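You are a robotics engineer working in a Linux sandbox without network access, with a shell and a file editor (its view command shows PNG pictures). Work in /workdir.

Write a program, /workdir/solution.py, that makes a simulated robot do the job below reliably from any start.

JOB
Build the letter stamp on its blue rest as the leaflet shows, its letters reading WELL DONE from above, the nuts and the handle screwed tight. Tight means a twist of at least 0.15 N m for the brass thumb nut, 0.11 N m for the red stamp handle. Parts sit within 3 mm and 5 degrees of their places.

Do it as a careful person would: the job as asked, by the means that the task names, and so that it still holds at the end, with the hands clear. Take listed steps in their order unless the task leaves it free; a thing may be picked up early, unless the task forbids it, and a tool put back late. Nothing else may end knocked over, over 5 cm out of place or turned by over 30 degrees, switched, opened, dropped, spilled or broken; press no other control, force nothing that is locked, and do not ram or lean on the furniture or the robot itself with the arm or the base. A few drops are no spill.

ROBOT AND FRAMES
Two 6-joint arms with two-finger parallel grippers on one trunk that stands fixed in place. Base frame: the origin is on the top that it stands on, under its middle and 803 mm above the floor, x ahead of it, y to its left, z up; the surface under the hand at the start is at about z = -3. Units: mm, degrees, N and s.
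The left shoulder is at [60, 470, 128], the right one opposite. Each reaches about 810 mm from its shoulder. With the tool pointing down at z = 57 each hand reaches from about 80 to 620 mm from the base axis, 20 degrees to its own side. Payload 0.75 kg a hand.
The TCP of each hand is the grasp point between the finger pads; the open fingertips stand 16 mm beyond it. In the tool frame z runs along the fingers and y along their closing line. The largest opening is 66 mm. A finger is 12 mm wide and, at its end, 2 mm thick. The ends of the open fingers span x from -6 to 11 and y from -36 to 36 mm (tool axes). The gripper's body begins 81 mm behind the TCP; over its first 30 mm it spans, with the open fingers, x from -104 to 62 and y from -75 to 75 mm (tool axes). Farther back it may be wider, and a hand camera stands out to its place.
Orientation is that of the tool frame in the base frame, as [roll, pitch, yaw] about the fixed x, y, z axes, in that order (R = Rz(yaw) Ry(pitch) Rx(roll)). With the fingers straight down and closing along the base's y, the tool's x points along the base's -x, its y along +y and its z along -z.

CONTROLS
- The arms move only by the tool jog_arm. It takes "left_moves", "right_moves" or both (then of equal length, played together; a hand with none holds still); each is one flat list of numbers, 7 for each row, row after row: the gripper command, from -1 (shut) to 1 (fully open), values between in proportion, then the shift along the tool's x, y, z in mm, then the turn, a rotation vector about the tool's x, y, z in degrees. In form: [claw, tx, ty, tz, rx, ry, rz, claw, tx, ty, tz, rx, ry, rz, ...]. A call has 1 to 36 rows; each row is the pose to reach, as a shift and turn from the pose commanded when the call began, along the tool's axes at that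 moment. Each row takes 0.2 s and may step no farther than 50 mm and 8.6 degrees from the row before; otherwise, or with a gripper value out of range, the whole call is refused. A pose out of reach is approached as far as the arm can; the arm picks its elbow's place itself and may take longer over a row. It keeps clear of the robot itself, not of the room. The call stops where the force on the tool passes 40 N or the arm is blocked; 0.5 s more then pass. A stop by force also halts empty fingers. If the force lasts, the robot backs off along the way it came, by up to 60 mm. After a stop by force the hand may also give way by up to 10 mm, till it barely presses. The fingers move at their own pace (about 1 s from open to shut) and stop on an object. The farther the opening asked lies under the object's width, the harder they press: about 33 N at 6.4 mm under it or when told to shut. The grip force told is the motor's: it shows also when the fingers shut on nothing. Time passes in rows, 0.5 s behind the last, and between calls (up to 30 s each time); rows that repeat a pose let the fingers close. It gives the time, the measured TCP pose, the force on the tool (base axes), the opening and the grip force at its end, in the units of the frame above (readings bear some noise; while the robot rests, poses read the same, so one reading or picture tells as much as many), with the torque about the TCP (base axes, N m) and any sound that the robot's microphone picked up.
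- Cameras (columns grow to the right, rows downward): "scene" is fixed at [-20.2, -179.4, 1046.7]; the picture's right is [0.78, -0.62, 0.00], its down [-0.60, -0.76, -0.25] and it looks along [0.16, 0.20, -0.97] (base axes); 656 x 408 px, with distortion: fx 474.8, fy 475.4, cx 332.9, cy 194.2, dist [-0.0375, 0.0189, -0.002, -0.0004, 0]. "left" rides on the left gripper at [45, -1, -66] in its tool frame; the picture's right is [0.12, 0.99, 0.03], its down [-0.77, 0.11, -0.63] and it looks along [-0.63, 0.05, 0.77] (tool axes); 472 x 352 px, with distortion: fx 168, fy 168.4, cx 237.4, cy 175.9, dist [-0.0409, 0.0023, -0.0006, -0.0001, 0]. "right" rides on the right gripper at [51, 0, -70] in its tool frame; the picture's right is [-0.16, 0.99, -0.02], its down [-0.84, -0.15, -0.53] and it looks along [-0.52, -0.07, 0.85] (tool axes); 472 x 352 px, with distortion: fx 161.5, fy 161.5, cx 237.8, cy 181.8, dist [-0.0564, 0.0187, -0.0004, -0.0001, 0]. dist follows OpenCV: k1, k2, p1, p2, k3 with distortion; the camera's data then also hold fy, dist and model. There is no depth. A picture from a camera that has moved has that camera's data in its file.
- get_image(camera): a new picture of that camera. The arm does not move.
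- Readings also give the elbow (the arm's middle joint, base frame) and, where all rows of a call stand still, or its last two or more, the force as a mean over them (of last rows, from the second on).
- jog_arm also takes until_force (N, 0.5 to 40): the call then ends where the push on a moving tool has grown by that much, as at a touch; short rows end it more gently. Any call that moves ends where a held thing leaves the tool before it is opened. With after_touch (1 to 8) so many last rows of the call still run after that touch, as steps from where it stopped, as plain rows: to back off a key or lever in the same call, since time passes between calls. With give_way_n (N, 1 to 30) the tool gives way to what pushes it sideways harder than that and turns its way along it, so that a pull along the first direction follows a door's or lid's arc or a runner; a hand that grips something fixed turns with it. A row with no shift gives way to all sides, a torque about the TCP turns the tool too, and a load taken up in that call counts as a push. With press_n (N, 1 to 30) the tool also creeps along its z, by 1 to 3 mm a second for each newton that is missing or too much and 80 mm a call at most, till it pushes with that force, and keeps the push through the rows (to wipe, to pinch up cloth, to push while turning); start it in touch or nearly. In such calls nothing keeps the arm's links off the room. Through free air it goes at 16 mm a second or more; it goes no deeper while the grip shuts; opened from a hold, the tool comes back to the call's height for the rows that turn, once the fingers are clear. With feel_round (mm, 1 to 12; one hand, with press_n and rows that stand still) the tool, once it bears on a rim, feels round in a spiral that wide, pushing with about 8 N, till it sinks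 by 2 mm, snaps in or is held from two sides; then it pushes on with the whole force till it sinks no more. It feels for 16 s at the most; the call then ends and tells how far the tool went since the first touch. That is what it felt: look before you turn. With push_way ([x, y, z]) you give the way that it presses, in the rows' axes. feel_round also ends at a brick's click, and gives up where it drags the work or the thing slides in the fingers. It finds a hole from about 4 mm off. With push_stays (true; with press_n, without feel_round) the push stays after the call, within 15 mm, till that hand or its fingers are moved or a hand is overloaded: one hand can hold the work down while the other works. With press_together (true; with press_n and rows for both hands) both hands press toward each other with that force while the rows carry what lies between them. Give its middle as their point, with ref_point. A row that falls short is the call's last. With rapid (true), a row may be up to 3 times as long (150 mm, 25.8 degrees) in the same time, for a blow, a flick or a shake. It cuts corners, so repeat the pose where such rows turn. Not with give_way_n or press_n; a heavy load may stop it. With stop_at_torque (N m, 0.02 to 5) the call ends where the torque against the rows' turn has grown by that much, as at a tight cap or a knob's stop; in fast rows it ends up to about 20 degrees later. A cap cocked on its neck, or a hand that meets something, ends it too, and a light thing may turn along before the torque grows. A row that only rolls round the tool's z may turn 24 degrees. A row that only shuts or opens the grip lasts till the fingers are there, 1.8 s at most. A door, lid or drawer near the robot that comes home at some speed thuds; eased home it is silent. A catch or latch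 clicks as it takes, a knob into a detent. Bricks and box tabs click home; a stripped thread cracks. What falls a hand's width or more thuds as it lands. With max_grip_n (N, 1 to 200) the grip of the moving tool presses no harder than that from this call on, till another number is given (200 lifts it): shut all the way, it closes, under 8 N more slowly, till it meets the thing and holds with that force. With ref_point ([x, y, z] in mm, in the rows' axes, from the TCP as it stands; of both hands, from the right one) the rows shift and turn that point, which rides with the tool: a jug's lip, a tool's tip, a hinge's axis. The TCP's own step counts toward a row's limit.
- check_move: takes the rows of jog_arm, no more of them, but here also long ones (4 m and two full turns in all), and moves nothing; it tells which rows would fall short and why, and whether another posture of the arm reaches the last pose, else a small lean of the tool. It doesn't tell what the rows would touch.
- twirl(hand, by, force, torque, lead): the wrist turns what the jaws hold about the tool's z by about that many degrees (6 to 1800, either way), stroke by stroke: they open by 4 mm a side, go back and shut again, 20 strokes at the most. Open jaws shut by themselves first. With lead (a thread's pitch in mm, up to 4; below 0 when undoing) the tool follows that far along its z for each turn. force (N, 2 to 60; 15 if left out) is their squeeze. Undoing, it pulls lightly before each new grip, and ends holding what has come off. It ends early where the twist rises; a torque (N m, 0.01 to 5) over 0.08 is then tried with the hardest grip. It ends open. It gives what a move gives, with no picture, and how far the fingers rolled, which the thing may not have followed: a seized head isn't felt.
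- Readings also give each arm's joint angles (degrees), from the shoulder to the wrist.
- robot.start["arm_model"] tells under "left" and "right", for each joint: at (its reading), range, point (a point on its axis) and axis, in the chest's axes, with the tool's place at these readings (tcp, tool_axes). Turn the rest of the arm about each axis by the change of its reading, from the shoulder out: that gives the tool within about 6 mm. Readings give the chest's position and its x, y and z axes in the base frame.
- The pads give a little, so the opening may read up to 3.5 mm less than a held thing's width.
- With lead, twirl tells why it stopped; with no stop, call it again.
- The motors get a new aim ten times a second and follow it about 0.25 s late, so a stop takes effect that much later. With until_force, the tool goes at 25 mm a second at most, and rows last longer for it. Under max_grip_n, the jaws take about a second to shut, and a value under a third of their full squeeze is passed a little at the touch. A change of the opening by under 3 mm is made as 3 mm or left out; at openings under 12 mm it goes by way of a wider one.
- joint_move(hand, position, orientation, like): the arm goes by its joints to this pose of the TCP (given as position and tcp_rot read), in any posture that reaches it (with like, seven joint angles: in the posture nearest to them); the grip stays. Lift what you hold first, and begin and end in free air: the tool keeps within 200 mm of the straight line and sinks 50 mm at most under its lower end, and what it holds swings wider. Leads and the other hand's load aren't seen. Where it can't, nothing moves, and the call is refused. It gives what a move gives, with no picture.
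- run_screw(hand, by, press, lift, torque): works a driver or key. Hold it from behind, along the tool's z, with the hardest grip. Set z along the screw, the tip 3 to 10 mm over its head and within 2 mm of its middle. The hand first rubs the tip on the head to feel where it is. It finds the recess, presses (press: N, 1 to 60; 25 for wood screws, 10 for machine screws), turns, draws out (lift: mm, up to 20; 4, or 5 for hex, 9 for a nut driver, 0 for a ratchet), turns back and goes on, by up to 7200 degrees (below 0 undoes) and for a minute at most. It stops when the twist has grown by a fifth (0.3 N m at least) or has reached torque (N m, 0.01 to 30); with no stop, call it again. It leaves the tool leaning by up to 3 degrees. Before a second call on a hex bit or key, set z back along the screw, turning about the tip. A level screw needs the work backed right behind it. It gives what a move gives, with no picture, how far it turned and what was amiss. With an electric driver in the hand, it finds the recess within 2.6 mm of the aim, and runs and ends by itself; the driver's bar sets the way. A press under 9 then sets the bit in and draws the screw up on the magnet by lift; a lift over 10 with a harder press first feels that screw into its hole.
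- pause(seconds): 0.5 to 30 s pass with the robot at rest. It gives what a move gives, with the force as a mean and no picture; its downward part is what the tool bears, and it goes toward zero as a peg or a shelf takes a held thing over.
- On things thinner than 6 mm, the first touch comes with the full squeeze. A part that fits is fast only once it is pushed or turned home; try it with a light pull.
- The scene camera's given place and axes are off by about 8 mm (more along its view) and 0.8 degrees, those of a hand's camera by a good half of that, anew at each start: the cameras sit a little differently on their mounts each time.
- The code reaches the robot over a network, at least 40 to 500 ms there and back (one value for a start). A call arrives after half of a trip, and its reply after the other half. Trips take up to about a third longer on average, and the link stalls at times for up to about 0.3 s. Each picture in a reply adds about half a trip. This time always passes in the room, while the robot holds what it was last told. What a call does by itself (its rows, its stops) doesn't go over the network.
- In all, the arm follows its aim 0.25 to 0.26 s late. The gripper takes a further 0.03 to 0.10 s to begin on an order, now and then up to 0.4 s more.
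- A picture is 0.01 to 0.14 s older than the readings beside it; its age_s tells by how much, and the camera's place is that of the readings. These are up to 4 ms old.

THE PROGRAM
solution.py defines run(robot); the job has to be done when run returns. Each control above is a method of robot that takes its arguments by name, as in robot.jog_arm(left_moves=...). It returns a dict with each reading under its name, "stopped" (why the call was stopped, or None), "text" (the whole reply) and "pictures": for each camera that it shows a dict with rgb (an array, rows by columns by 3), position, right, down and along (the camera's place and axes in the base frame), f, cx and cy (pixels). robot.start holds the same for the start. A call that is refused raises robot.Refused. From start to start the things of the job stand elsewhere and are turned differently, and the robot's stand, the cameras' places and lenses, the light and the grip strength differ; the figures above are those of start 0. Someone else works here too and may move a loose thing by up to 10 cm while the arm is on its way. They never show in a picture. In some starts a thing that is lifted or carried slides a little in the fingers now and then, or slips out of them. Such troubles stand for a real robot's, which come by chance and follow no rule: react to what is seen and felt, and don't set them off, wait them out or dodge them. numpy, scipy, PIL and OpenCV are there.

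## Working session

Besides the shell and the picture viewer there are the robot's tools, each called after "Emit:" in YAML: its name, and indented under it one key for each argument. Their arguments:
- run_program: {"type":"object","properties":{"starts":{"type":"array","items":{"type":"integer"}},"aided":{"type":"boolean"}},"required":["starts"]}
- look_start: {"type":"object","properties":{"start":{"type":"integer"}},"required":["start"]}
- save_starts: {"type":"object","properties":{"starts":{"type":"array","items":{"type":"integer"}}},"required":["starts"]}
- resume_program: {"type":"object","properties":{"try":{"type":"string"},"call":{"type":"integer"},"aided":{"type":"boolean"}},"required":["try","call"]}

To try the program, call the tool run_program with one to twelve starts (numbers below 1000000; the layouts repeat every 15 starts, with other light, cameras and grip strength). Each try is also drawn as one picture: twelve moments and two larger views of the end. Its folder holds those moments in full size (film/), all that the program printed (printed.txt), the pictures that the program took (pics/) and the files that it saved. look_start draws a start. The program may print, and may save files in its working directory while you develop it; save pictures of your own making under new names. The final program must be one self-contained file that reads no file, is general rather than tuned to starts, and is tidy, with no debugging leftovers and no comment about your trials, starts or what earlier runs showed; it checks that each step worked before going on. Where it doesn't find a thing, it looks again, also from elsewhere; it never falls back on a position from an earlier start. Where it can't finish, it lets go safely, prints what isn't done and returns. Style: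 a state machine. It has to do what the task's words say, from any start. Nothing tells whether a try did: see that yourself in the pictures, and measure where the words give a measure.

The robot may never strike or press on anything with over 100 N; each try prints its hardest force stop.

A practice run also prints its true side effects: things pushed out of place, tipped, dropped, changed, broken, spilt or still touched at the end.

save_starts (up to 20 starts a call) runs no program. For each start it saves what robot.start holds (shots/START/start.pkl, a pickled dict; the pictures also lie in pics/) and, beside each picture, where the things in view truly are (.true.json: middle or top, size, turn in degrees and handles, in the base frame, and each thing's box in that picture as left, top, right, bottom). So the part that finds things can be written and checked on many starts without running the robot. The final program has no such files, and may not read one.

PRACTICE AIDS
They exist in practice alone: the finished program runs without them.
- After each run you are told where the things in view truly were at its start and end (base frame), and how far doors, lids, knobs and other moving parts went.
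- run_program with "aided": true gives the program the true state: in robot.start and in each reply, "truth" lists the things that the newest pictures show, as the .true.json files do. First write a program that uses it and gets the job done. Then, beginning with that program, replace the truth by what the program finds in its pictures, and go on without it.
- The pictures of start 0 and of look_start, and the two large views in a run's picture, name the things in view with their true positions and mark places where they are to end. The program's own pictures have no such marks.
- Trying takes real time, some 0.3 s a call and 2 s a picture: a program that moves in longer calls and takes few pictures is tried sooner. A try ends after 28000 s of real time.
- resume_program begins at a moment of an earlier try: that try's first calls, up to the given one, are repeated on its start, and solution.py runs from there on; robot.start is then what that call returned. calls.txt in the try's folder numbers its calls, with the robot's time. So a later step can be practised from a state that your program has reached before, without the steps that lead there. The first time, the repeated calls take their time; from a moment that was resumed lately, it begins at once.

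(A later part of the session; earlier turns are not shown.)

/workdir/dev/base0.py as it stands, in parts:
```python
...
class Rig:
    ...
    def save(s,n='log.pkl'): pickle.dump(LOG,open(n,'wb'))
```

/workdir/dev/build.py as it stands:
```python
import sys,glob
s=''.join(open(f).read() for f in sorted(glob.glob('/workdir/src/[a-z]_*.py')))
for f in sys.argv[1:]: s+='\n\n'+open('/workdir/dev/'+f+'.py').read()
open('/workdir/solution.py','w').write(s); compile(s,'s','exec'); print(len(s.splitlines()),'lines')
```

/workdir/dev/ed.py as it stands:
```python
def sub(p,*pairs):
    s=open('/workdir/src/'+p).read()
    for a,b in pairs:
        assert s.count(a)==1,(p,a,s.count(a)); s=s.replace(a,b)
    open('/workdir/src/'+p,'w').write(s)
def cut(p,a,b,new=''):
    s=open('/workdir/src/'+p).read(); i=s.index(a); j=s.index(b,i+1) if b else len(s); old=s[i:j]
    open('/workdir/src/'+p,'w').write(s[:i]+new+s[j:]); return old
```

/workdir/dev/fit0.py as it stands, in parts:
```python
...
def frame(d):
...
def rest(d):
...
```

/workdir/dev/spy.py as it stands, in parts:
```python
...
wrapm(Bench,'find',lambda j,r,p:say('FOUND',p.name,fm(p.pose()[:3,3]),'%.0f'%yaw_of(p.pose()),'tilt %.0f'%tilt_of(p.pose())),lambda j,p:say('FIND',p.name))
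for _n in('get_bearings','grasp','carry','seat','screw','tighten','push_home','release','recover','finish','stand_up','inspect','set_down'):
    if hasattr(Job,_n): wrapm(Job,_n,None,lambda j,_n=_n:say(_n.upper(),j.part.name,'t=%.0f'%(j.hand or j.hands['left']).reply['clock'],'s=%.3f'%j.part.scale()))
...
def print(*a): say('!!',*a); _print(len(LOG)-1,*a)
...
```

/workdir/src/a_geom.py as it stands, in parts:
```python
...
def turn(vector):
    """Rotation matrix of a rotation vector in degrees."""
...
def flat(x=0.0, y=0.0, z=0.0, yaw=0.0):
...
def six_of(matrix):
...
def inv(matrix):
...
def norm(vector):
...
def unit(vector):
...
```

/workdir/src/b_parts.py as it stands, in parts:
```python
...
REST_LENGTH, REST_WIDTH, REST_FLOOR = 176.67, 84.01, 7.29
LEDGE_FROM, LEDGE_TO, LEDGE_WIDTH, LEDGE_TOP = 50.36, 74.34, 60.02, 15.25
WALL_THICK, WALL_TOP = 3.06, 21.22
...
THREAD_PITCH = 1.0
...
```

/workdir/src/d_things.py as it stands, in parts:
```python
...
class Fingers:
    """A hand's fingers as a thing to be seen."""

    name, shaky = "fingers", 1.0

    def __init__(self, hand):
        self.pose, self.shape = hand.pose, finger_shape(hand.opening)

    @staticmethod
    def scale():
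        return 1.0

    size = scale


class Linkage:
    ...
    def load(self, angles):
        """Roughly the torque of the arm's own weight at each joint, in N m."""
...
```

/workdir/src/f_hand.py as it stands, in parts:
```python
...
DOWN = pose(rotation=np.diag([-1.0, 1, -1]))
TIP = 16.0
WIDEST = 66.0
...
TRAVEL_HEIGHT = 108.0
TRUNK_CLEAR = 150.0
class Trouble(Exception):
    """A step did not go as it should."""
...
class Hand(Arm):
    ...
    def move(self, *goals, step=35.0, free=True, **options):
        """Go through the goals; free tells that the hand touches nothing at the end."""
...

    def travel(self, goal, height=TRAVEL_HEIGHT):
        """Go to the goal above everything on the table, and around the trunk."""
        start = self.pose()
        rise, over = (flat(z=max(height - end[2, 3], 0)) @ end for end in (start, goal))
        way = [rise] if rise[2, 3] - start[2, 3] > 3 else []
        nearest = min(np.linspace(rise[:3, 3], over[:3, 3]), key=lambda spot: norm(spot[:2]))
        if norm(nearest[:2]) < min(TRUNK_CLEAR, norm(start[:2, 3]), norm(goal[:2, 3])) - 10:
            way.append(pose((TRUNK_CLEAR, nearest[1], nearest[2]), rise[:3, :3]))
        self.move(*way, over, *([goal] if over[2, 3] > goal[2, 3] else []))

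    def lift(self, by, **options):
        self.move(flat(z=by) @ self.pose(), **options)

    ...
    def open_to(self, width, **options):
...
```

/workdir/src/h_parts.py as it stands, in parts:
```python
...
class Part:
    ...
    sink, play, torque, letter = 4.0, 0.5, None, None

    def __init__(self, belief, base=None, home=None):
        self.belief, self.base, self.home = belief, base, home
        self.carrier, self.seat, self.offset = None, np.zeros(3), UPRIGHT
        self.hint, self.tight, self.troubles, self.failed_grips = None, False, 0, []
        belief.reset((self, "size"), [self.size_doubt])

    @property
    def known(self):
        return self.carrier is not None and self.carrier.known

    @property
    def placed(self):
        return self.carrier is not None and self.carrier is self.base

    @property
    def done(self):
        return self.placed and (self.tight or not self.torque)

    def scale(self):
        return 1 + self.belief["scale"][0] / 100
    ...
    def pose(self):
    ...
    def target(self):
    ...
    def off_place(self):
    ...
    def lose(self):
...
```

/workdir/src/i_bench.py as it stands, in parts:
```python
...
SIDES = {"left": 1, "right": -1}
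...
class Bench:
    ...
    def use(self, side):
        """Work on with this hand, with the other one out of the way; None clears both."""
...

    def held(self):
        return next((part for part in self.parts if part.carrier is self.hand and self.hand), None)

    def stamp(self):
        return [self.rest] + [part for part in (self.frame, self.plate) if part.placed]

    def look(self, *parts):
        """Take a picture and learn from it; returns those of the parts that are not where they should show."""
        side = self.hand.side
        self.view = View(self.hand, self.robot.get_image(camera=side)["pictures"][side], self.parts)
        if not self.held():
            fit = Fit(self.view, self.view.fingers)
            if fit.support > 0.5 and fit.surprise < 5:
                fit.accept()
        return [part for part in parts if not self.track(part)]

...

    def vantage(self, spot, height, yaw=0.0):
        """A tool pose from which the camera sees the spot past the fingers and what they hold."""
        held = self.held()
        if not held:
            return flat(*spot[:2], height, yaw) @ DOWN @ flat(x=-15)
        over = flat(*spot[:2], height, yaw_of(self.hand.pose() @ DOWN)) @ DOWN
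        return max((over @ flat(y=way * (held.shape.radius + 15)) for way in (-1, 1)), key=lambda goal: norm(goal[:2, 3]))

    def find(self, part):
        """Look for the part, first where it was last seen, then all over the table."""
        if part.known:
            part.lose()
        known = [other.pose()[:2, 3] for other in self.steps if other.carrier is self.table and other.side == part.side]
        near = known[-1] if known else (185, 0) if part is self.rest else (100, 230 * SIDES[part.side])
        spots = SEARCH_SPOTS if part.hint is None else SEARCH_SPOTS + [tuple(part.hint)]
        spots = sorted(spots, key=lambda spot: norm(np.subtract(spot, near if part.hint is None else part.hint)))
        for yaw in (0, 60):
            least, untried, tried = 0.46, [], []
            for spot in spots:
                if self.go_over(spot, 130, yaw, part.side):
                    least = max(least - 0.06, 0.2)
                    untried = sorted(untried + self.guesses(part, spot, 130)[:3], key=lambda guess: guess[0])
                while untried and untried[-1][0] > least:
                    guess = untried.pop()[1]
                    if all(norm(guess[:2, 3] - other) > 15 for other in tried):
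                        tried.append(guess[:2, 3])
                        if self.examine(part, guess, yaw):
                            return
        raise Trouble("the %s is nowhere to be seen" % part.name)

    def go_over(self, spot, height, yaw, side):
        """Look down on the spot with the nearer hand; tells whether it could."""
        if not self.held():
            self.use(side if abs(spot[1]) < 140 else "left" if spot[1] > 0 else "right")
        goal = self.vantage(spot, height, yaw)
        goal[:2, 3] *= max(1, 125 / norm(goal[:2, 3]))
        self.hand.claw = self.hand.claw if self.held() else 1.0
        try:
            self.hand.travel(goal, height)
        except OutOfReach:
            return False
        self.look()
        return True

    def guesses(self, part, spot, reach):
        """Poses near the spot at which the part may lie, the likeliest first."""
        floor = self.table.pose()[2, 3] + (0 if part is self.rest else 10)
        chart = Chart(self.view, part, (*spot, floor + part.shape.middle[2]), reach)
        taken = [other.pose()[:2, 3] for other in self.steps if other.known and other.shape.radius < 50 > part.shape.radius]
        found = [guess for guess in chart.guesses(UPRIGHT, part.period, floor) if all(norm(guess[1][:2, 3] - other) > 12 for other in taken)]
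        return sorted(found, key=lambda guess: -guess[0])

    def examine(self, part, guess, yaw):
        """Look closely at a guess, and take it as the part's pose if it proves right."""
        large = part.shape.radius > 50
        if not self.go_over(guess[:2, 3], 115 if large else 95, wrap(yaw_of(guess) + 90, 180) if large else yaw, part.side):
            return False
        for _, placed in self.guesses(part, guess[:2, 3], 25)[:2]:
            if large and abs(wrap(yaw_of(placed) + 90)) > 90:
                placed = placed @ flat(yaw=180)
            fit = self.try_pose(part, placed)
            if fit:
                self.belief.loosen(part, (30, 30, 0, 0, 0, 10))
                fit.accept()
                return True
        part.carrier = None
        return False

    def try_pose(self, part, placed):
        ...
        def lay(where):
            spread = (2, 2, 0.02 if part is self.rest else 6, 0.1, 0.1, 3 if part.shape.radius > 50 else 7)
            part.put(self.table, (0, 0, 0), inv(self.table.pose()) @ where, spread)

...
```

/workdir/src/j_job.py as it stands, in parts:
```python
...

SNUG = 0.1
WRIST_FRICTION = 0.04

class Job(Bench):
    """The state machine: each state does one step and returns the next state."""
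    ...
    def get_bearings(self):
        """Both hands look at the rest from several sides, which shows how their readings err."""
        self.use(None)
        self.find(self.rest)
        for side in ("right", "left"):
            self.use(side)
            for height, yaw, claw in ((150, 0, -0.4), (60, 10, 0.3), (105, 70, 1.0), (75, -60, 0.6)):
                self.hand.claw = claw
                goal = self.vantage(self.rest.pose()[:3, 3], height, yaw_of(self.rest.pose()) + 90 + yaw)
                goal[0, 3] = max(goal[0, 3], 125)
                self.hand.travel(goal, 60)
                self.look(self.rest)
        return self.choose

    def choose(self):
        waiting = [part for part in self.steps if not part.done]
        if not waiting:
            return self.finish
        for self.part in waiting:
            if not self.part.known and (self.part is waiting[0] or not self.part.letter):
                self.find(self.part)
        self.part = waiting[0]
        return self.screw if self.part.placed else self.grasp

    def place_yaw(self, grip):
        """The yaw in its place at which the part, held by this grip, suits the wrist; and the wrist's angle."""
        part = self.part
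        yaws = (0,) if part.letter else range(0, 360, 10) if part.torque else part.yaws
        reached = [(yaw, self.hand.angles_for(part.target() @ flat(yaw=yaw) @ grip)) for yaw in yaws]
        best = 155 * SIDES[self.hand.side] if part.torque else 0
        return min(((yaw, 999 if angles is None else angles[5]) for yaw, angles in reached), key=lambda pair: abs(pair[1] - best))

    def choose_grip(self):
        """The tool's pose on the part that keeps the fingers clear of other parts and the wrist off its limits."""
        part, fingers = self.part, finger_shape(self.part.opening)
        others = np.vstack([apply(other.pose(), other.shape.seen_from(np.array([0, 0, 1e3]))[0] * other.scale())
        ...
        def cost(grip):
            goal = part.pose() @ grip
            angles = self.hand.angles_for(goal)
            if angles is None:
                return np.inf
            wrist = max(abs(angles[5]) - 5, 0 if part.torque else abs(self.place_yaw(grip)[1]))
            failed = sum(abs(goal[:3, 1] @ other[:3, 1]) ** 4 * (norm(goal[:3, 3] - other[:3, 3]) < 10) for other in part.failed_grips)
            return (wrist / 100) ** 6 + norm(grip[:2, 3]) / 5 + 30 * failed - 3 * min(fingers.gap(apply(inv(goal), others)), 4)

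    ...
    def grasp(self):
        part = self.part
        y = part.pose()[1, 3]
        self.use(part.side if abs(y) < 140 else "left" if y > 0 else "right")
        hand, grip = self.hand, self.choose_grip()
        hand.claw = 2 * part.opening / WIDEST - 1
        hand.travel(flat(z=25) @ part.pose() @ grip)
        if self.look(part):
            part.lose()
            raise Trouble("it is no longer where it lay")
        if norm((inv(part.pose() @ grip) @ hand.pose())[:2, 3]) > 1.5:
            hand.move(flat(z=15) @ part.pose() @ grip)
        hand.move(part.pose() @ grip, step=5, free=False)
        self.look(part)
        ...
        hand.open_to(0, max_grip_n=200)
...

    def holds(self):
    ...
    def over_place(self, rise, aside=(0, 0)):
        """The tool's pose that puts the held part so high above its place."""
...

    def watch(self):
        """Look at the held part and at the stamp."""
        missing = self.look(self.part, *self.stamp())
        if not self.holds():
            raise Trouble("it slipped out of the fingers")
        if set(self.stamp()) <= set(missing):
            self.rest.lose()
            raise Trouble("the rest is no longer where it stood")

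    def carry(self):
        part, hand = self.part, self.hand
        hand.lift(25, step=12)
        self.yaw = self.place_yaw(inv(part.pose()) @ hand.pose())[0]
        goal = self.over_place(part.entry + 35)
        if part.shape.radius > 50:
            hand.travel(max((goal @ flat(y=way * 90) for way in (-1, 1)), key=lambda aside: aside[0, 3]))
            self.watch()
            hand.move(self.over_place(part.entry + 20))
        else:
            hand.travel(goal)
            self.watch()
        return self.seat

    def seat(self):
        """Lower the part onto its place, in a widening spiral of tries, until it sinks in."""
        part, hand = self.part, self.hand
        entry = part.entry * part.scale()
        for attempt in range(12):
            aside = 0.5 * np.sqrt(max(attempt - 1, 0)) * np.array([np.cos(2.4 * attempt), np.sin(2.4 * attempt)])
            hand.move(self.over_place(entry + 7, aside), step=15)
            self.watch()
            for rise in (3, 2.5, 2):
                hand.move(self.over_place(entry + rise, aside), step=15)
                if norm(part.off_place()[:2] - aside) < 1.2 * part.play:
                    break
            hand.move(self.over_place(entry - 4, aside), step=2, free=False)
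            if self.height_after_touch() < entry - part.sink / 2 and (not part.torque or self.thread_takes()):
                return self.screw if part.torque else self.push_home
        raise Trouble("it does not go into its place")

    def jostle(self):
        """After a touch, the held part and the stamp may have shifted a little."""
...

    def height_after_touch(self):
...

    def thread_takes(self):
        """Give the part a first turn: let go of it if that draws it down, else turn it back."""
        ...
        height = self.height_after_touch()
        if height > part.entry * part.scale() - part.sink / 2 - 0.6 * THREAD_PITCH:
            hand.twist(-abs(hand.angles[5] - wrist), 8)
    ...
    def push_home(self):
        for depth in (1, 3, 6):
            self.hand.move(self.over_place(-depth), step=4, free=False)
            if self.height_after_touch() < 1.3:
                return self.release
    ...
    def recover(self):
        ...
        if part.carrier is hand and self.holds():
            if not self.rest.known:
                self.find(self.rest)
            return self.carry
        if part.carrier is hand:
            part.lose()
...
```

View /workdir/v/a.png

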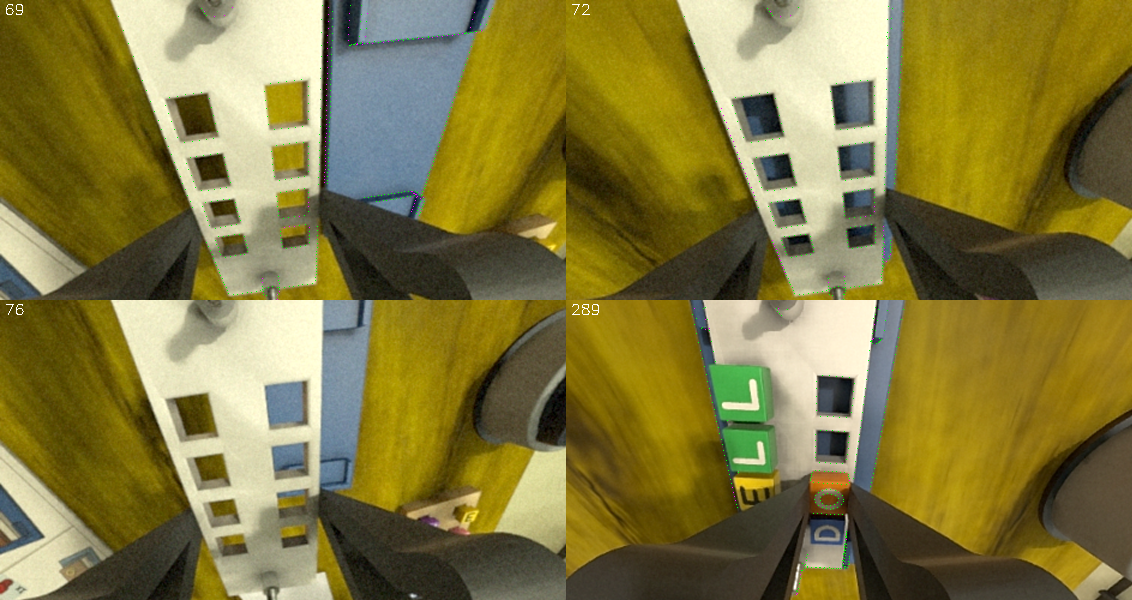

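```bash
cd /workdir && cat > /tmp/e.py <<'E'
exec(open('/workdir/dev/ed.py').read())
cut('j_job.py','    def watch(self):','    def jostle(self):','''    def watch(self):
        """Look at the held part and at the stamp; tells whether the stamp is where it was."""
        missing = self.look(self.part, *self.stamp())
        if not self.holds():
            raise Trouble("it slipped out of the fingers")
        return not set(self.stamp()) <= set(missing)

    def carry(self):
        part, hand = self.part, self.hand
        hand.lift(25, step=12)
        self.yaw = self.place_yaw(inv(part.pose()) @ hand.pose())[0]
        goal = self.over_place(part.entry + 35)
        if part.large:  # It would hide its place, so the hand first stops beside it.
            goal = max((goal @ flat(y=way * 100) for way in (-1, 1)), key=lambda aside: aside[0, 3])
        hand.travel(goal)
        if not self.watch():
            self.rest.lose()
            raise Trouble("the rest is no longer where it stood")
        if part.large:
            hand.move(self.over_place(part.entry + 20))
        return self.seat

    def seat(self):
        """Lower the part onto its place, in a widening spiral of tries, until it sinks in."""
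        part = self.part
        entry = part.entry * part.scale()
        if part.torque:  # It sinks so little that the height of the stud's top is felt first.
            entry = np.clip(self.touch(5 * (inv(part.target()) @ self.hand.pose())[:2, 1]), entry - 2, entry + 2)
        for attempt in range(12):
            aside = 0.5 * np.sqrt(max(attempt - 1, 0)) * np.array([np.cos(2.4 * attempt), np.sin(2.4 * attempt)])
            if self.touch(aside) < entry - part.sink / 2 and (not part.torque or self.thread_takes(entry)):
                return self.screw if part.torque else self.push_home
        raise Trouble("it does not go into its place")

    def touch(self, aside):
        """Lower the held part so far beside its place; tells how high above the place it stops."""
        part, hand = self.part, self.hand
        entry = part.entry * part.scale()
        hand.move(self.over_place(entry + 7, aside), step=15)
        self.watch()
        for rise in (3.5, 3, 2.5):
            hand.move(self.over_place(entry + rise, aside), step=15)
            if norm(part.off_place()[:2] - aside) < 1.2 * part.play:
                break
        hand.move(self.over_place(entry - 4, aside), step=2, free=False)
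        return self.height_after_touch()

''')
sub('j_job.py',('def thread_takes(self):','def thread_takes(self, entry):'),
('if height > part.entry * part.scale() - part.sink / 2 - 0.6 * THREAD_PITCH:','if height > entry - part.sink / 2 - 0.6 * THREAD_PITCH:'),
('for depth in (1, 3, 6):','for depth in (1.5, 2.5, 3.5):'),('if self.height_after_touch() < 1.3:','if self.height_after_touch() < depth:'),
('''            if not self.rest.known:
                self.find(self.rest)
''','''            if not self.rest.known:
                self.find(self.rest)
            self.use(hand.side)
'''),
('''        part, hand = self.part, self.hand
        if part.carrier is hand and self.holds():''','''        part = self.part
        hand = self.hand = self.holder() or self.hand
        if part.carrier is hand and self.holds():'''))
cut('i_bench.py','    def held(self):','    def stamp(self):','''    def holder(self):
        """The hand that holds a part, if one does."""
        return next((part.carrier for part in self.parts if isinstance(part.carrier, Hand)), None)

''')
cut('i_bench.py','    def vantage(self','    def find(self','''    @staticmethod
    def vantage(spot, height, yaw):
        """A tool pose from which the camera sees the spot between the fingers."""
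        return flat(*spot[:2], height, yaw) @ DOWN @ flat(x=-15)

''')
sub('i_bench.py',('''        if not self.held():
            fit''','''        if self.hand is not self.holder():
            fit'''),
('''        """Look down on the spot with the nearer hand; tells whether it could."""
        if not self.held():
            self.use(side if abs(spot[1]) < 140 else "left" if spot[1] > 0 else "right")
''','''        """Look down on the spot with the nearer free hand; tells whether it could."""
        free = [other for other, hand in self.hands.items() if hand is not self.holder()]
        self.use(max(free, key=lambda other: SIDES[other] * (spot[1] + 140 * SIDES[side])))
'''),
('self.hand.claw = self.hand.claw if self.held() else 1.0','self.hand.claw = 1.0'),
('other.shape.radius < 50 > part.shape.radius','not other.large and not part.large'),
('''        large = part.shape.radius > 50
''','''        large = part.large
'''),('3 if part.shape.radius > 50 else 7','3 if part.large else 7'))
sub('g_find.py',('part.shape.radius > 50','part.large'))
sub('h_parts.py',('''    @property
    def known(self):''','''    @property
    def large(self):
        return self.shape.radius > 50

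    @property
    def known(self):'''))
E
python /tmp/e.py; python dev/build.py spy
```

```text
1525 lines
```

Emit:
run_program:
  starts: [14]
  aided: true

```text
start 14: the program ran to its end; ended at 405 s after 203 calls; force stops 0; side effects: word letter is still touched; picture: runs/019_start14/film.png
truly, at the start (base frame, mm): blue stamp rest middle [102.0, -15.0, 6.0], turned -90.0 degrees; white letter frame middle [77.0, -281.0, 31.0], turned 71.0 degrees; red letter block middle [122.0, 167.0, 16.0], turned -4.0 degrees; yellow letter block middle [72.0, 133.0, 16.0], turned -1.0 degrees; green letter block middle [84.0, 283.0, 16.0], turned -3.0 degrees; green letter block middle [131.0, 280.0, 16.0], turned -1.0 degrees; blue letter block middle [120.0, 129.0, 16.0], turned -95.0 degrees; orange letter block middle [78.0, 208.0, 16.0], turned 88.0 degrees; purple letter block middle [125.0, 204.0, 16.0], turned 86.0 degrees; yellow letter block middle [129.0, 242.0, 16.0], turned -2.0 degrees; brown back plate middle [166.0, -296.0, 20.0], turned 84.0 degrees; brass thumb nut middle [5.0, -301.0, 9.0], turned 129.0 degrees; red stamp handle middle [25.0, -248.0, 23.0], turned -78.0 degrees; letter stamp leaflet middle [476.0, -9.0, 120.0], turned -83.0 degrees; blank white sheet middle [290.0, 305.0, -5.0], its own corners [[209.0, 405.0, -2.0], [224.0, 195.0, -1.0], [371.0, 206.0, -5.0], [356.0, 415.0, -5.0]], 100% lying open; pink letter block middle [75.0, 170.0, 16.0], turned -94.0 degrees
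truly, at the end (base frame, mm): blue stamp rest middle [102.0, -15.0, 6.0], turned -90.0 degrees; white letter frame middle [103.0, -15.0, 29.0], turned 90.0 degrees; red letter block middle [119.0, 14.0, 19.0], turned -90.0 degrees; yellow letter block middle [72.0, 133.0, 16.0], turned -1.0 degrees; green letter block middle [119.0, -44.0, 19.0], turned -89.0 degrees; green letter block middle [119.0, -25.0, 19.0], turned -90.0 degrees; blue letter block middle [281.0, 310.0, 116.0], turned 0.0 degrees; orange letter block middle [78.0, 208.0, 16.0], turned 88.0 degrees; purple letter block middle [125.0, 205.0, 16.0], turned 86.0 degrees; yellow letter block middle [119.0, -5.0, 19.0], turned -90.0 degrees; brown back plate middle [166.0, -296.0, 20.0], turned 84.0 degrees; brass thumb nut middle [45.0, -195.0, 9.0], turned -94.0 degrees; brass thumb nut middle [5.0, -301.0, 9.0], turned 129.0 degrees; red stamp handle middle [25.0, -248.0, 23.0], turned -78.0 degrees; blank white sheet middle [290.0, 305.0, -5.0], its own corners [[209.0, 405.0, -2.0], [224.0, 195.0, -1.0], [371.0, 206.0, -5.0], [356.0, 415.0, -5.0]], 100% lying open; stamped sheet middle [320.0, -368.0, -5.0], its own corners [[222.0, -262.0, -2.0], [218.0, -474.0, -5.0], [422.0, -476.0, -1.0], [422.0, -261.0, -5.0]], 100% lying open
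truly, parts that move: red ink pad lid turns from 0 (shut) to 178 (open) degrees: -0 at the start, -0 to -0 on the way, -0 at the end
174 letter D: the left hand fell short
178 letter D: the left hand fell short
182 letter D: the left hand fell short
186 letter D: the left hand fell short
190 letter D: the left hand fell short
194 letter D: the left hand fell short
198 letter D: the left hand fell short
202 letter D: the left hand fell short
203 Not done: letter D, letter O, letter N, letter E, plate, nut, nut, handle.
calls 204 pics 78 (350 60) real 426 cpu 17
```

```bash
cd /workdir && python - <<'E'
import pickle
L=pickle.load(open('runs/019_start14/log.pkl','rb'))
for i in (174,178): print(L[i][2]['text'][:900],'\n')
print(L[0][2]['arm_model']['left'])
E
sed -n '/CARRY letter D/,+14p' runs/019_start14/say.txt | cut -c1-150 | head -14; python dev/calls.py 019 170 178; python - <<'E'
from PIL import Image
im=Image.open('/workdir/runs/019_start14/film.png'); print(im.size); w,h=im.size
im.crop((0,int(h*.55),w,h)).resize((1100,int(1100*h*.45/w))).save('/workdir/v/a.png')
E
```

```text
clock: 354.0
left_position: [84.6, 3.7, 79.4]
left_tcp_rot: [175.3, -0.3, 81.9]
left_ft_force: [-0.8, -1.7, 1.4]
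left_moment: [0.13, -0.01, 0.03]
left_width: 16.1
left_grasp_force: 21.5
left_joint angles: [89.0, 25.1, 0.0, 83.5, -5.0, 71.0, -7.6]
left_elbow: [63.1, 289.0, 374.9]
left hand out of reach, approached as far as the arm can: row 2 (row 2: the arm would meet the robot's body; short by 8.0 mm and 0.0 degrees)
right_position: [276.8, -306.4, 134.8]
right_tcp_rot: [178.1, -2.3, 177.1]
right_ft_force: [1.9, 1.4, 0.5]
right_moment: [0.05, -0.07, 0.01]
right_width: 65.5
right_grasp_force: 0.0
right_joint angles: [34.9, -13.0, 0.0, 122.3, 3.0, 71.4, 36.8]
right_elbow: [51.9, -474.9, 434.0]
left joints allow a turn about the tool's z of: [50.0, -180.0]
chest position: [-0.1, 0.1, 128.1]
chest axes: [[1.0, 0.0, 0.0], [0.0, 1.0, 0.0], [0.0, 0.0, 1.0]] 

clock: 360.5
left_position: [84.6, 2.3, 82.7]
left_tcp_rot: [174.8, 0.0, 82.1]
left_ft_force: [-0.7, -0.3, 1.8]
left_moment: [0.1, -0.02, -0.02]
left_width: 16.1
left_grasp_force: 20.1
left_joint angles: [89.2, 24.9, 0.0, 83.2, -5.5, 71.2, -7.0]
left_elbow: [63.0, 290.0, 375.1]
left hand out of reach, approached as far as the arm can: row 2 (row 2: the arm would meet the robot's body; short by 7.0 mm and 0.0 degrees)
right_position: [276.8, -306.4, 134.8]
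right_tcp_rot: [178.1, -2.3, 177.1]
right_ft_force: [2.2, 2.2, 0.1]
right_moment: [0.02, -0.06, 0.01]
right_width: 65.5
right_grasp_force: 0.0
right_joint angles: [34.9, -13.0, 0.0, 122.3, 3.0, 71.4, 36.8]
right_elbow: [51.9, -474.9, 434.0]
left joints allow a turn about the tool's z of: [50.0, -180.0]
chest position: [-0.1, 0.1, 128.1]
chest axes: [[1.0, 0.0, 0.0], [0.0, 1.0, 0.0], [0.0, 0.0, 1.0]] 

{'at': [36.55, -8.89, 0.0, 82.94, 0.13, 106.82, 36.46], 'range': [[-175.0, 175.0], [-104.0, 70.0], [0.0, 0.0], [2.0, 178.0], [-175.0, 175.0], [-105.0, 126.0], [-175.0, 175.0]], 'point': [[60.0, 470.0, -48.0], [60.0, 470.0, 0.0], [60.0, 470.0, 0.0], [70.0, 462.6, 305.6], [224.5, 348.0, 360.6], [301.7, 290.8, 388.1], [300.3, 291.5, 283.4]], 'axis': [[0.0, 0.0, -1.0], [0.5956, 0.8033, 0.0], [0.0, 0.0, 0.0], [0.5956, 0.8033, 0.0], [-0.7724, 0.5726, -0.2748], [0.5961, 0.8029, -0.0022], [0.0134, -0.0072, 0.9999]], 'slides': [False, False, False, False, False, False, False], 'tcp': [299.1, 292.2, 188.4], 'tool_axes': [[-0.9999, 0.0014, 0.0126], [0.0015, 1.0, 0.0072], [-0.0126, 0.0072, -0.9999]]}
CARRY letter D t=345 s=0.979
  go 171 l (115 125 60) err (-0.8 0.1 -0.3) 0.4 F (0 0 -3) j7 -19
  go 172 l (84 11 86) err (-0.1 1.4 -1.3) 0.4 F (1 0 0) j7 -8
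 look 173 D:76/0.83/1.5 re:214/0.74/2.5 fr:197/0.82/1.4 hand (-3.1 0.0 -32.5) 0.0 off (-1.4 0.0 47.5)
SEAT letter D t=352 s=0.979
   # 174 {'left hand out of reach, approached as far as the arm can': "row 2 (row 2: the arm would meet the robot's body; short by 8.0 mm and 0.0 degr
!! letter D: the left hand fell short
RECOVER letter D t=354 s=0.979
CARRY letter D t=354 s=0.979
  go 175 l (83 11 111) err (-0.3 -0.6 2.8) 0.6 F (0 -0 -3) j7 -8
  go 176 l (83 10 89) err (0.0 -0.3 1.2) 0.4 F (0 -0 1) j7 -7
 look 177 D:75/0.81/1.4 re:245/0.74/2.7 fr:190/0.83/2.1 hand (-3.0 0.0 -32.5) 0.1 off (0.2 0.2 50.7)
SEAT letter D t=359 s=0.979
   # 178 {'left hand out of reach, approached as far as the arm can': "row 2 (row 2: the arm would meet the robot's body; short by 7.0 mm and 0.0 degr
170 4 -3.2 1.2 -6.3 -0.6 -0.7 0.3 | 83.0 10.6 116.2 -5.6 52.5 -18.6 | 118.9 117.8 32.8 | -0 -1 -0 | -0.14 0.02 -0.01 16.1 t345.2 left joints allow a turn about the tool's z of[150.0, -190.0]
171 6 -2.6 2.9 -30.1 -0.4 -0.8 -0.3 | 83.0 7.9 114.4 -5.2 56.9 -19.1 | 118.5 117.8 57.6 | 0 0 -3 | -0.12 -0.05 -0.02 16.1 t347.2 left joints allow a turn about the tool's z of[150.0, -190.0]
172 21 -115.0 -3.2 -13.4 0.4 1.2 -6.7 | 89.0 25.0 83.3 -5.0 71.5 -7.6 | 84.8 3.7 81.5 | 1 0 0 | 0.10 -0.03 0.01 16.1 t352.3 left joints allow a turn about the tool's z of[50.0, -180.0]
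174 6 -0.5 -4.0 27.4 -0.3 -0.1 0.6 | 89.0 25.1 83.5 -5.0 71.0 -7.6 | 84.6 3.7 79.4 | -1 -2 1 | 0.13 -0.01 0.03 16.1 t354.0 left joints allow a turn about the tool's z of[50.0, -180.0]
175 6 -4.0 3.2 -44.1 -0.5 -2.4 -0.4 | 89.0 23.3 80.9 -4.8 74.9 -7.9 | 84.3 3.0 107.2 | 0 -0 -3 | -0.11 -0.03 -0.03 16.1 t356.1 left joints allow a turn about the tool's z of[50.0, -180.0]
176 9 4.5 -2.3 39.9 -0.0 2.1 0.2 | 89.2 24.9 82.9 -5.5 71.6 -7.0 | 84.5 2.0 84.5 | 0 -0 1 | 0.13 -0.04 0.03 16.1 t358.8 left joints allow a turn about the tool's z of[50.0, -180.0]
178 6 0.6 -3.5 29.2 0.5 0.0 0.6 | 89.2 24.9 83.2 -5.5 71.2 -7.0 | 84.6 2.3 82.7 | -1 -0 2 | 0.10 -0.02 -0.02 16.1 t360.5 left joints allow a turn about the tool's z of[50.0, -180.0]
(1280, 1000)
```

View /workdir/v/a.png

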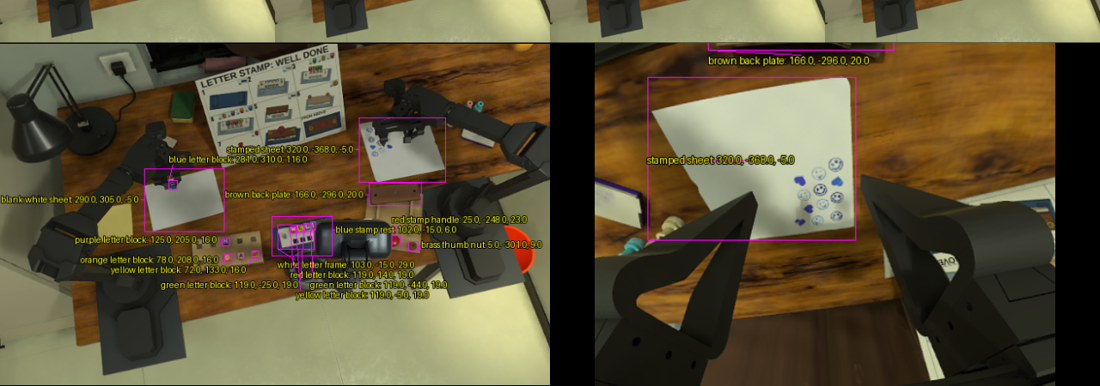

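```bash
cd /workdir && cat > dev/x6.py <<'E'
def run(robot):
    j=Job(robot); h=j.hands['right']; j.use('right'); h.travel(flat(200,0,120)@DOWN); out=[]
    def ok(T):
        r=robot.check_move(right_moves=np.r_[1,six_of(inv(h.aim)@T)].tolist()); return 'body' not in r['text']
    for z,y in ((28,0),(28,-40),(65,0),(65,-45),(90,0)):
      for tilt in (0,-5):
        row=[]
        for yaw in (0,30,60,90,120,150,179):
            lo,hi=40,168
            while hi-lo>4:
                m=(lo+hi)/2
                if ok(flat(m,y,z)@pose(rotation=turn((0,tilt,0)))@flat(yaw=yaw)@DOWN): hi=m
                else: lo=m
            row.append(int(hi))
        print(z,y,tilt,row)
E
python dev/build.py x6; python - <<'E'
import json,glob
for s in range(15):
    for f in glob.glob(f'/workdir/shots/{s}/**/*.true.json',recursive=True):
        T=json.load(open(f)); T=T if isinstance(T,list) else T.get('things',T)
        r=[t for t in T if 'rest' in t['name']]
        if r: print(s,r[0]['centre'][:2],r[0]['yaw'],end='; '); break
E
```

```text
1486 lines
0 [206.0, -38.0] -110.0; 1 [217.0, -26.0] -96.0; 2 [155.0, -11.0] -80.0; 3 [169.0, -11.0] -92.0; 4 [143.0, 28.0] -103.0; 5 [157.0, -57.0] -99.0; 6 [185.0, -26.0] -104.0; 7 [198.0, 14.0] -101.0; 8 [190.0, 16.0] -70.0; 9 [170.0, -49.0] -92.0; 10 [144.0, -52.0] -93.0; 11 [161.0, -4.0] -84.0; 12 [195.0, -54.0] -98.0; 13 [202.0, -59.0] -103.0; 14 [102.0, -15.0] -90.0; 
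```

Emit:
run_program:
  starts: [14]
  aided: true

```text
start 14: the program ran to its end; ended at 109 s after 352 calls; force stops 0; side effects: none; picture: runs/020_start14/film.png
truly, at the start (base frame, mm): blue stamp rest middle [102.0, -15.0, 6.0], turned -90.0 degrees; white letter frame middle [77.0, -281.0, 31.0], turned 71.0 degrees; red letter block middle [122.0, 167.0, 16.0], turned -4.0 degrees; yellow letter block middle [72.0, 133.0, 16.0], turned -1.0 degrees; green letter block middle [84.0, 283.0, 16.0], turned -3.0 degrees; green letter block middle [131.0, 280.0, 16.0], turned -1.0 degrees; blue letter block middle [120.0, 129.0, 16.0], turned -95.0 degrees; orange letter block middle [78.0, 208.0, 16.0], turned 88.0 degrees; purple letter block middle [125.0, 204.0, 16.0], turned 86.0 degrees; yellow letter block middle [129.0, 242.0, 16.0], turned -2.0 degrees; brown back plate middle [166.0, -296.0, 20.0], turned 84.0 degrees; brass thumb nut middle [5.0, -301.0, 9.0], turned 129.0 degrees; red stamp handle middle [25.0, -248.0, 23.0], turned -78.0 degrees; letter stamp leaflet middle [476.0, -9.0, 120.0], turned -83.0 degrees; blank white sheet middle [290.0, 305.0, -5.0], its own corners [[209.0, 405.0, -2.0], [224.0, 195.0, -1.0], [371.0, 206.0, -5.0], [356.0, 415.0, -5.0]], 100% lying open; pink letter block middle [75.0, 170.0, 16.0], turned -94.0 degrees
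truly, at the end (base frame, mm): blue stamp rest middle [102.0, -15.0, 6.0], turned -90.0 degrees; white letter frame middle [77.0, -281.0, 31.0], turned 71.0 degrees; red letter block middle [122.0, 167.0, 16.0], turned -4.0 degrees; yellow letter block middle [72.0, 133.0, 16.0], turned -1.0 degrees; green letter block middle [84.0, 283.0, 16.0], turned -3.0 degrees; green letter block middle [131.0, 280.0, 16.0], turned -1.0 degrees; blue letter block middle [120.0, 129.0, 16.0], turned -95.0 degrees; orange letter block middle [78.0, 208.0, 16.0], turned 88.0 degrees; purple letter block middle [125.0, 204.0, 16.0], turned 86.0 degrees; yellow letter block middle [129.0, 242.0, 16.0], turned -2.0 degrees; brown back plate middle [166.0, -296.0, 20.0], turned 84.0 degrees; brass thumb nut middle [5.0, -301.0, 9.0], turned 129.0 degrees; red stamp handle middle [25.0, -248.0, 23.0], turned -78.0 degrees; blank white sheet middle [290.0, 305.0, -5.0], its own corners [[209.0, 405.0, -2.0], [224.0, 195.0, -1.0], [371.0, 206.0, -5.0], [356.0, 415.0, -5.0]], 100% lying open; red ink pad lid middle [459.0, 350.0, 8.0], turned to -0.0 degrees (shut 0.0, open 178.0); red ink pad middle [460.0, 349.0, 1.0], turned -38.0 degrees
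truly, parts that move: red ink pad lid turns from 0 (shut) to 178 (open) degrees: -0 at the start, -0 to -0 on the way, -0 at the end
28 0 0 [76, 80, 100, 100, 100, 80, 116]
28 0 -5 [84, 80, 104, 104, 104, 80, 132]
28 -40 0 [68, 92, 96, 96, 72, 104, 108]
28 -40 -5 [68, 92, 100, 104, 76, 120, 124]
65 0 0 [64, 52, 84, 84, 84, 56, 104]
65 0 -5 [72, 68, 88, 88, 88, 60, 120]
65 -45 0 [48, 72, 72, 76, 44, 92, 92]
65 -45 -5 [52, 76, 76, 80, 56, 108, 108]
90 0 0 [56, 48, 72, 72, 68, 44, 96]
90 0 -5 [64, 48, 76, 76, 72, 52, 108]
```

```bash
cd /workdir && cat > /tmp/e.py <<'E'
exec(open('/workdir/dev/ed.py').read())
cut('f_hand.py','    def travel(self','    def lift(self','''    def travel(self, goal, height=TRAVEL_HEIGHT, detour=False):
        """Go to the goal above everything on the table; by a detour if the trunk is in the way."""
        start = self.pose()
        rise, over = (flat(z=max(height - end[2, 3], 0)) @ end for end in (start, goal))
        way = [rise] if rise[2, 3] - start[2, 3] > 3 else []
        nearest = min(np.linspace(rise[:3, 3], over[:3, 3]), key=lambda spot: norm(spot[:2]))
        if detour:
            way += [flat(x=max(TRUNK_CLEAR + 60 - end[0, 3], 0)) @ end for end in (rise, over)]
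        elif norm(nearest[:2]) < min(TRUNK_CLEAR, norm(start[:2, 3]), norm(goal[:2, 3])) - 10:
            way.append(pose((TRUNK_CLEAR, nearest[1], nearest[2]), rise[:3, :3]))
        try:
            self.move(*way, over, *([goal] if over[2, 3] > goal[2, 3] else []))
        except OutOfReach:
            if detour:
                raise
            self.travel(goal, height, detour=True)

''')
sub('j_job.py',('''                self.look(self.rest)
        return self.choose
''','''                self.look(self.rest)
        return self.make_room if norm(self.rest.pose()[:2, 3]) < ELBOW_ROOM and not self.frame.placed else self.choose

    def make_room(self):
        """Draw the rest a little way from the trunk, end by end, so that a hand can turn above it."""
        rest, middle = self.rest, (LEDGE_FROM + LEDGE_TO + WALL_THICK) / 2
        spot = rest.pose()[:2, 3]
        goal = flat(*unit(spot) * min(ELBOW_ROOM + 8 - norm(spot), 38)) @ rest.pose()
        grips = [flat(end * middle * rest.scale(), 0, REST_FLOOR + 2 + TIP, 90) @ DOWN @ flat(x=-3) for end in (-1, 1)]
        for _ in range(8):
            ways = [(goal @ grip - rest.pose() @ grip)[:2, 3] @ unit(spot) for grip in grips]
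            if np.mean(ways) < 6 and max(ways) < 10:
                break
            grip, hand = grips[np.argmax(ways)], self.hand
            hand.open_to(42)
            hand.travel(flat(z=25) @ rest.pose() @ grip, 70)
            self.look(rest)
            hand.move(rest.pose() @ grip, step=5, free=False)
            hand.open_to(0)
            hand.move(flat(*unit(spot) * min(max(ways) + 4, 24)) @ hand.pose(), step=4, free=False)
            hand.open_to(42)
            self.find(rest)
        return self.choose
'''),('SNUG = 0.1\n','ELBOW_ROOM = 132.0\nSNUG = 0.1\n'),
('''        hand.claw = 2 * part.opening / WIDEST - 1
''','''        hand.claw = 2 * part.opening / WIDEST - 1
        part.failed_grips.append(part.pose() @ grip)
'''),('''        self.look(part)
        part.failed_grips.append(part.pose() @ grip)
''','''        self.look(part)
'''),('abs(goal[:3, 1] @ other[:3, 1]) ** 4 *','(goal[:3, 1] @ other[:3, 1] + 0.1) ** 4 *'))
s=open('/workdir/dev/spy.py').read().replace("'push_home',","'push_home','make_room',"); open('/workdir/dev/spy.py','w').write(s)
E
python /tmp/e.py; python dev/build.py spy
```

```text
1554 lines
```

Emit:
run_program:
  starts: [14]
  aided: true

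```text
start 14: the program ran to its end; ended at 1122 s after 527 calls; force stops 0; side effects: none; picture: runs/021_start14/film.png
truly, at the start (base frame, mm): blue stamp rest middle [102.0, -15.0, 6.0], turned -90.0 degrees; white letter frame middle [77.0, -281.0, 31.0], turned 71.0 degrees; red letter block middle [122.0, 167.0, 16.0], turned -4.0 degrees; yellow letter block middle [72.0, 133.0, 16.0], turned -1.0 degrees; green letter block middle [84.0, 283.0, 16.0], turned -3.0 degrees; green letter block middle [131.0, 280.0, 16.0], turned -1.0 degrees; blue letter block middle [120.0, 129.0, 16.0], turned -95.0 degrees; orange letter block middle [78.0, 208.0, 16.0], turned 88.0 degrees; purple letter block middle [125.0, 204.0, 16.0], turned 86.0 degrees; yellow letter block middle [129.0, 242.0, 16.0], turned -2.0 degrees; brown back plate middle [166.0, -296.0, 20.0], turned 84.0 degrees; brass thumb nut middle [5.0, -301.0, 9.0], turned 129.0 degrees; red stamp handle middle [25.0, -248.0, 23.0], turned -78.0 degrees; letter stamp leaflet middle [476.0, -9.0, 120.0], turned -83.0 degrees; blank white sheet middle [290.0, 305.0, -5.0], its own corners [[209.0, 405.0, -2.0], [224.0, 195.0, -1.0], [371.0, 206.0, -5.0], [356.0, 415.0, -5.0]], 100% lying open; pink letter block middle [75.0, 170.0, 16.0], turned -94.0 degrees
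truly, at the end (base frame, mm): blue stamp rest middle [132.0, -21.0, 6.0], turned -90.0 degrees; white letter frame middle [132.0, -20.0, 29.0], turned 90.0 degrees; red letter block middle [148.0, 9.0, 19.0], turned -90.0 degrees; yellow letter block middle [116.0, -50.0, 19.0], turned -88.0 degrees; green letter block middle [148.0, -50.0, 19.0], turned -90.0 degrees; green letter block middle [148.0, -30.0, 19.0], turned -90.0 degrees; blue letter block middle [116.0, 9.0, 19.0], turned -90.0 degrees; orange letter block middle [116.0, -10.0, 19.0], turned -89.0 degrees; purple letter block middle [116.0, -30.0, 19.0], turned -90.0 degrees; yellow letter block middle [148.0, -10.0, 19.0], turned -90.0 degrees; brown back plate middle [131.0, -20.0, 40.0], turned 90.0 degrees; brass thumb nut middle [132.0, 36.0, 45.0], turned 161.0 degrees; brass thumb nut middle [5.0, -301.0, 9.0], turned 129.0 degrees; red stamp handle middle [25.0, -248.0, 24.0], turned -78.0 degrees; blank white sheet middle [290.0, 305.0, -5.0], its own corners [[209.0, 405.0, -2.0], [224.0, 195.0, -1.0], [371.0, 206.0, -5.0], [356.0, 415.0, -5.0]], 100% lying open; stamped sheet middle [320.0, -368.0, -5.0], its own corners [[222.0, -262.0, -2.0], [218.0, -474.0, -5.0], [422.0, -476.0, -1.0], [422.0, -261.0, -5.0]], 100% lying open
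truly, parts that move: red ink pad lid turns from 0 (shut) to 178 (open) degrees: -0 at the start, -0 to -0 on the way, -0 at the end
122 frame: stopped in row 7 (right hand): the held thing left the tool; the commanded pose is now the measured one
461 nut: it stopped short of its seat
469 nut: stopped in row 17 (right hand): the held thing left the tool; the commanded pose is now the measured one
485 nut: it stopped short of its seat
493 nut: stopped in row 16 (right hand): the held thing left the tool; the commanded pose is now the measured one
501 nut: stopped in row 13 (right hand): the held thing left the tool; the commanded pose is now the measured one
509 nut: stopped in row 12 (right hand): the held thing left the tool; the commanded pose is now the measured one
517 nut: stopped in row 13 (right hand): the held thing left the tool; the commanded pose is now the measured one
525 nut: stopped in row 13 (right hand): the held thing left the tool; the commanded pose is now the measured one
527 Not done: nut, nut, handle.
calls 528 pics 157 (1369 104) real 1508 cpu 38
```

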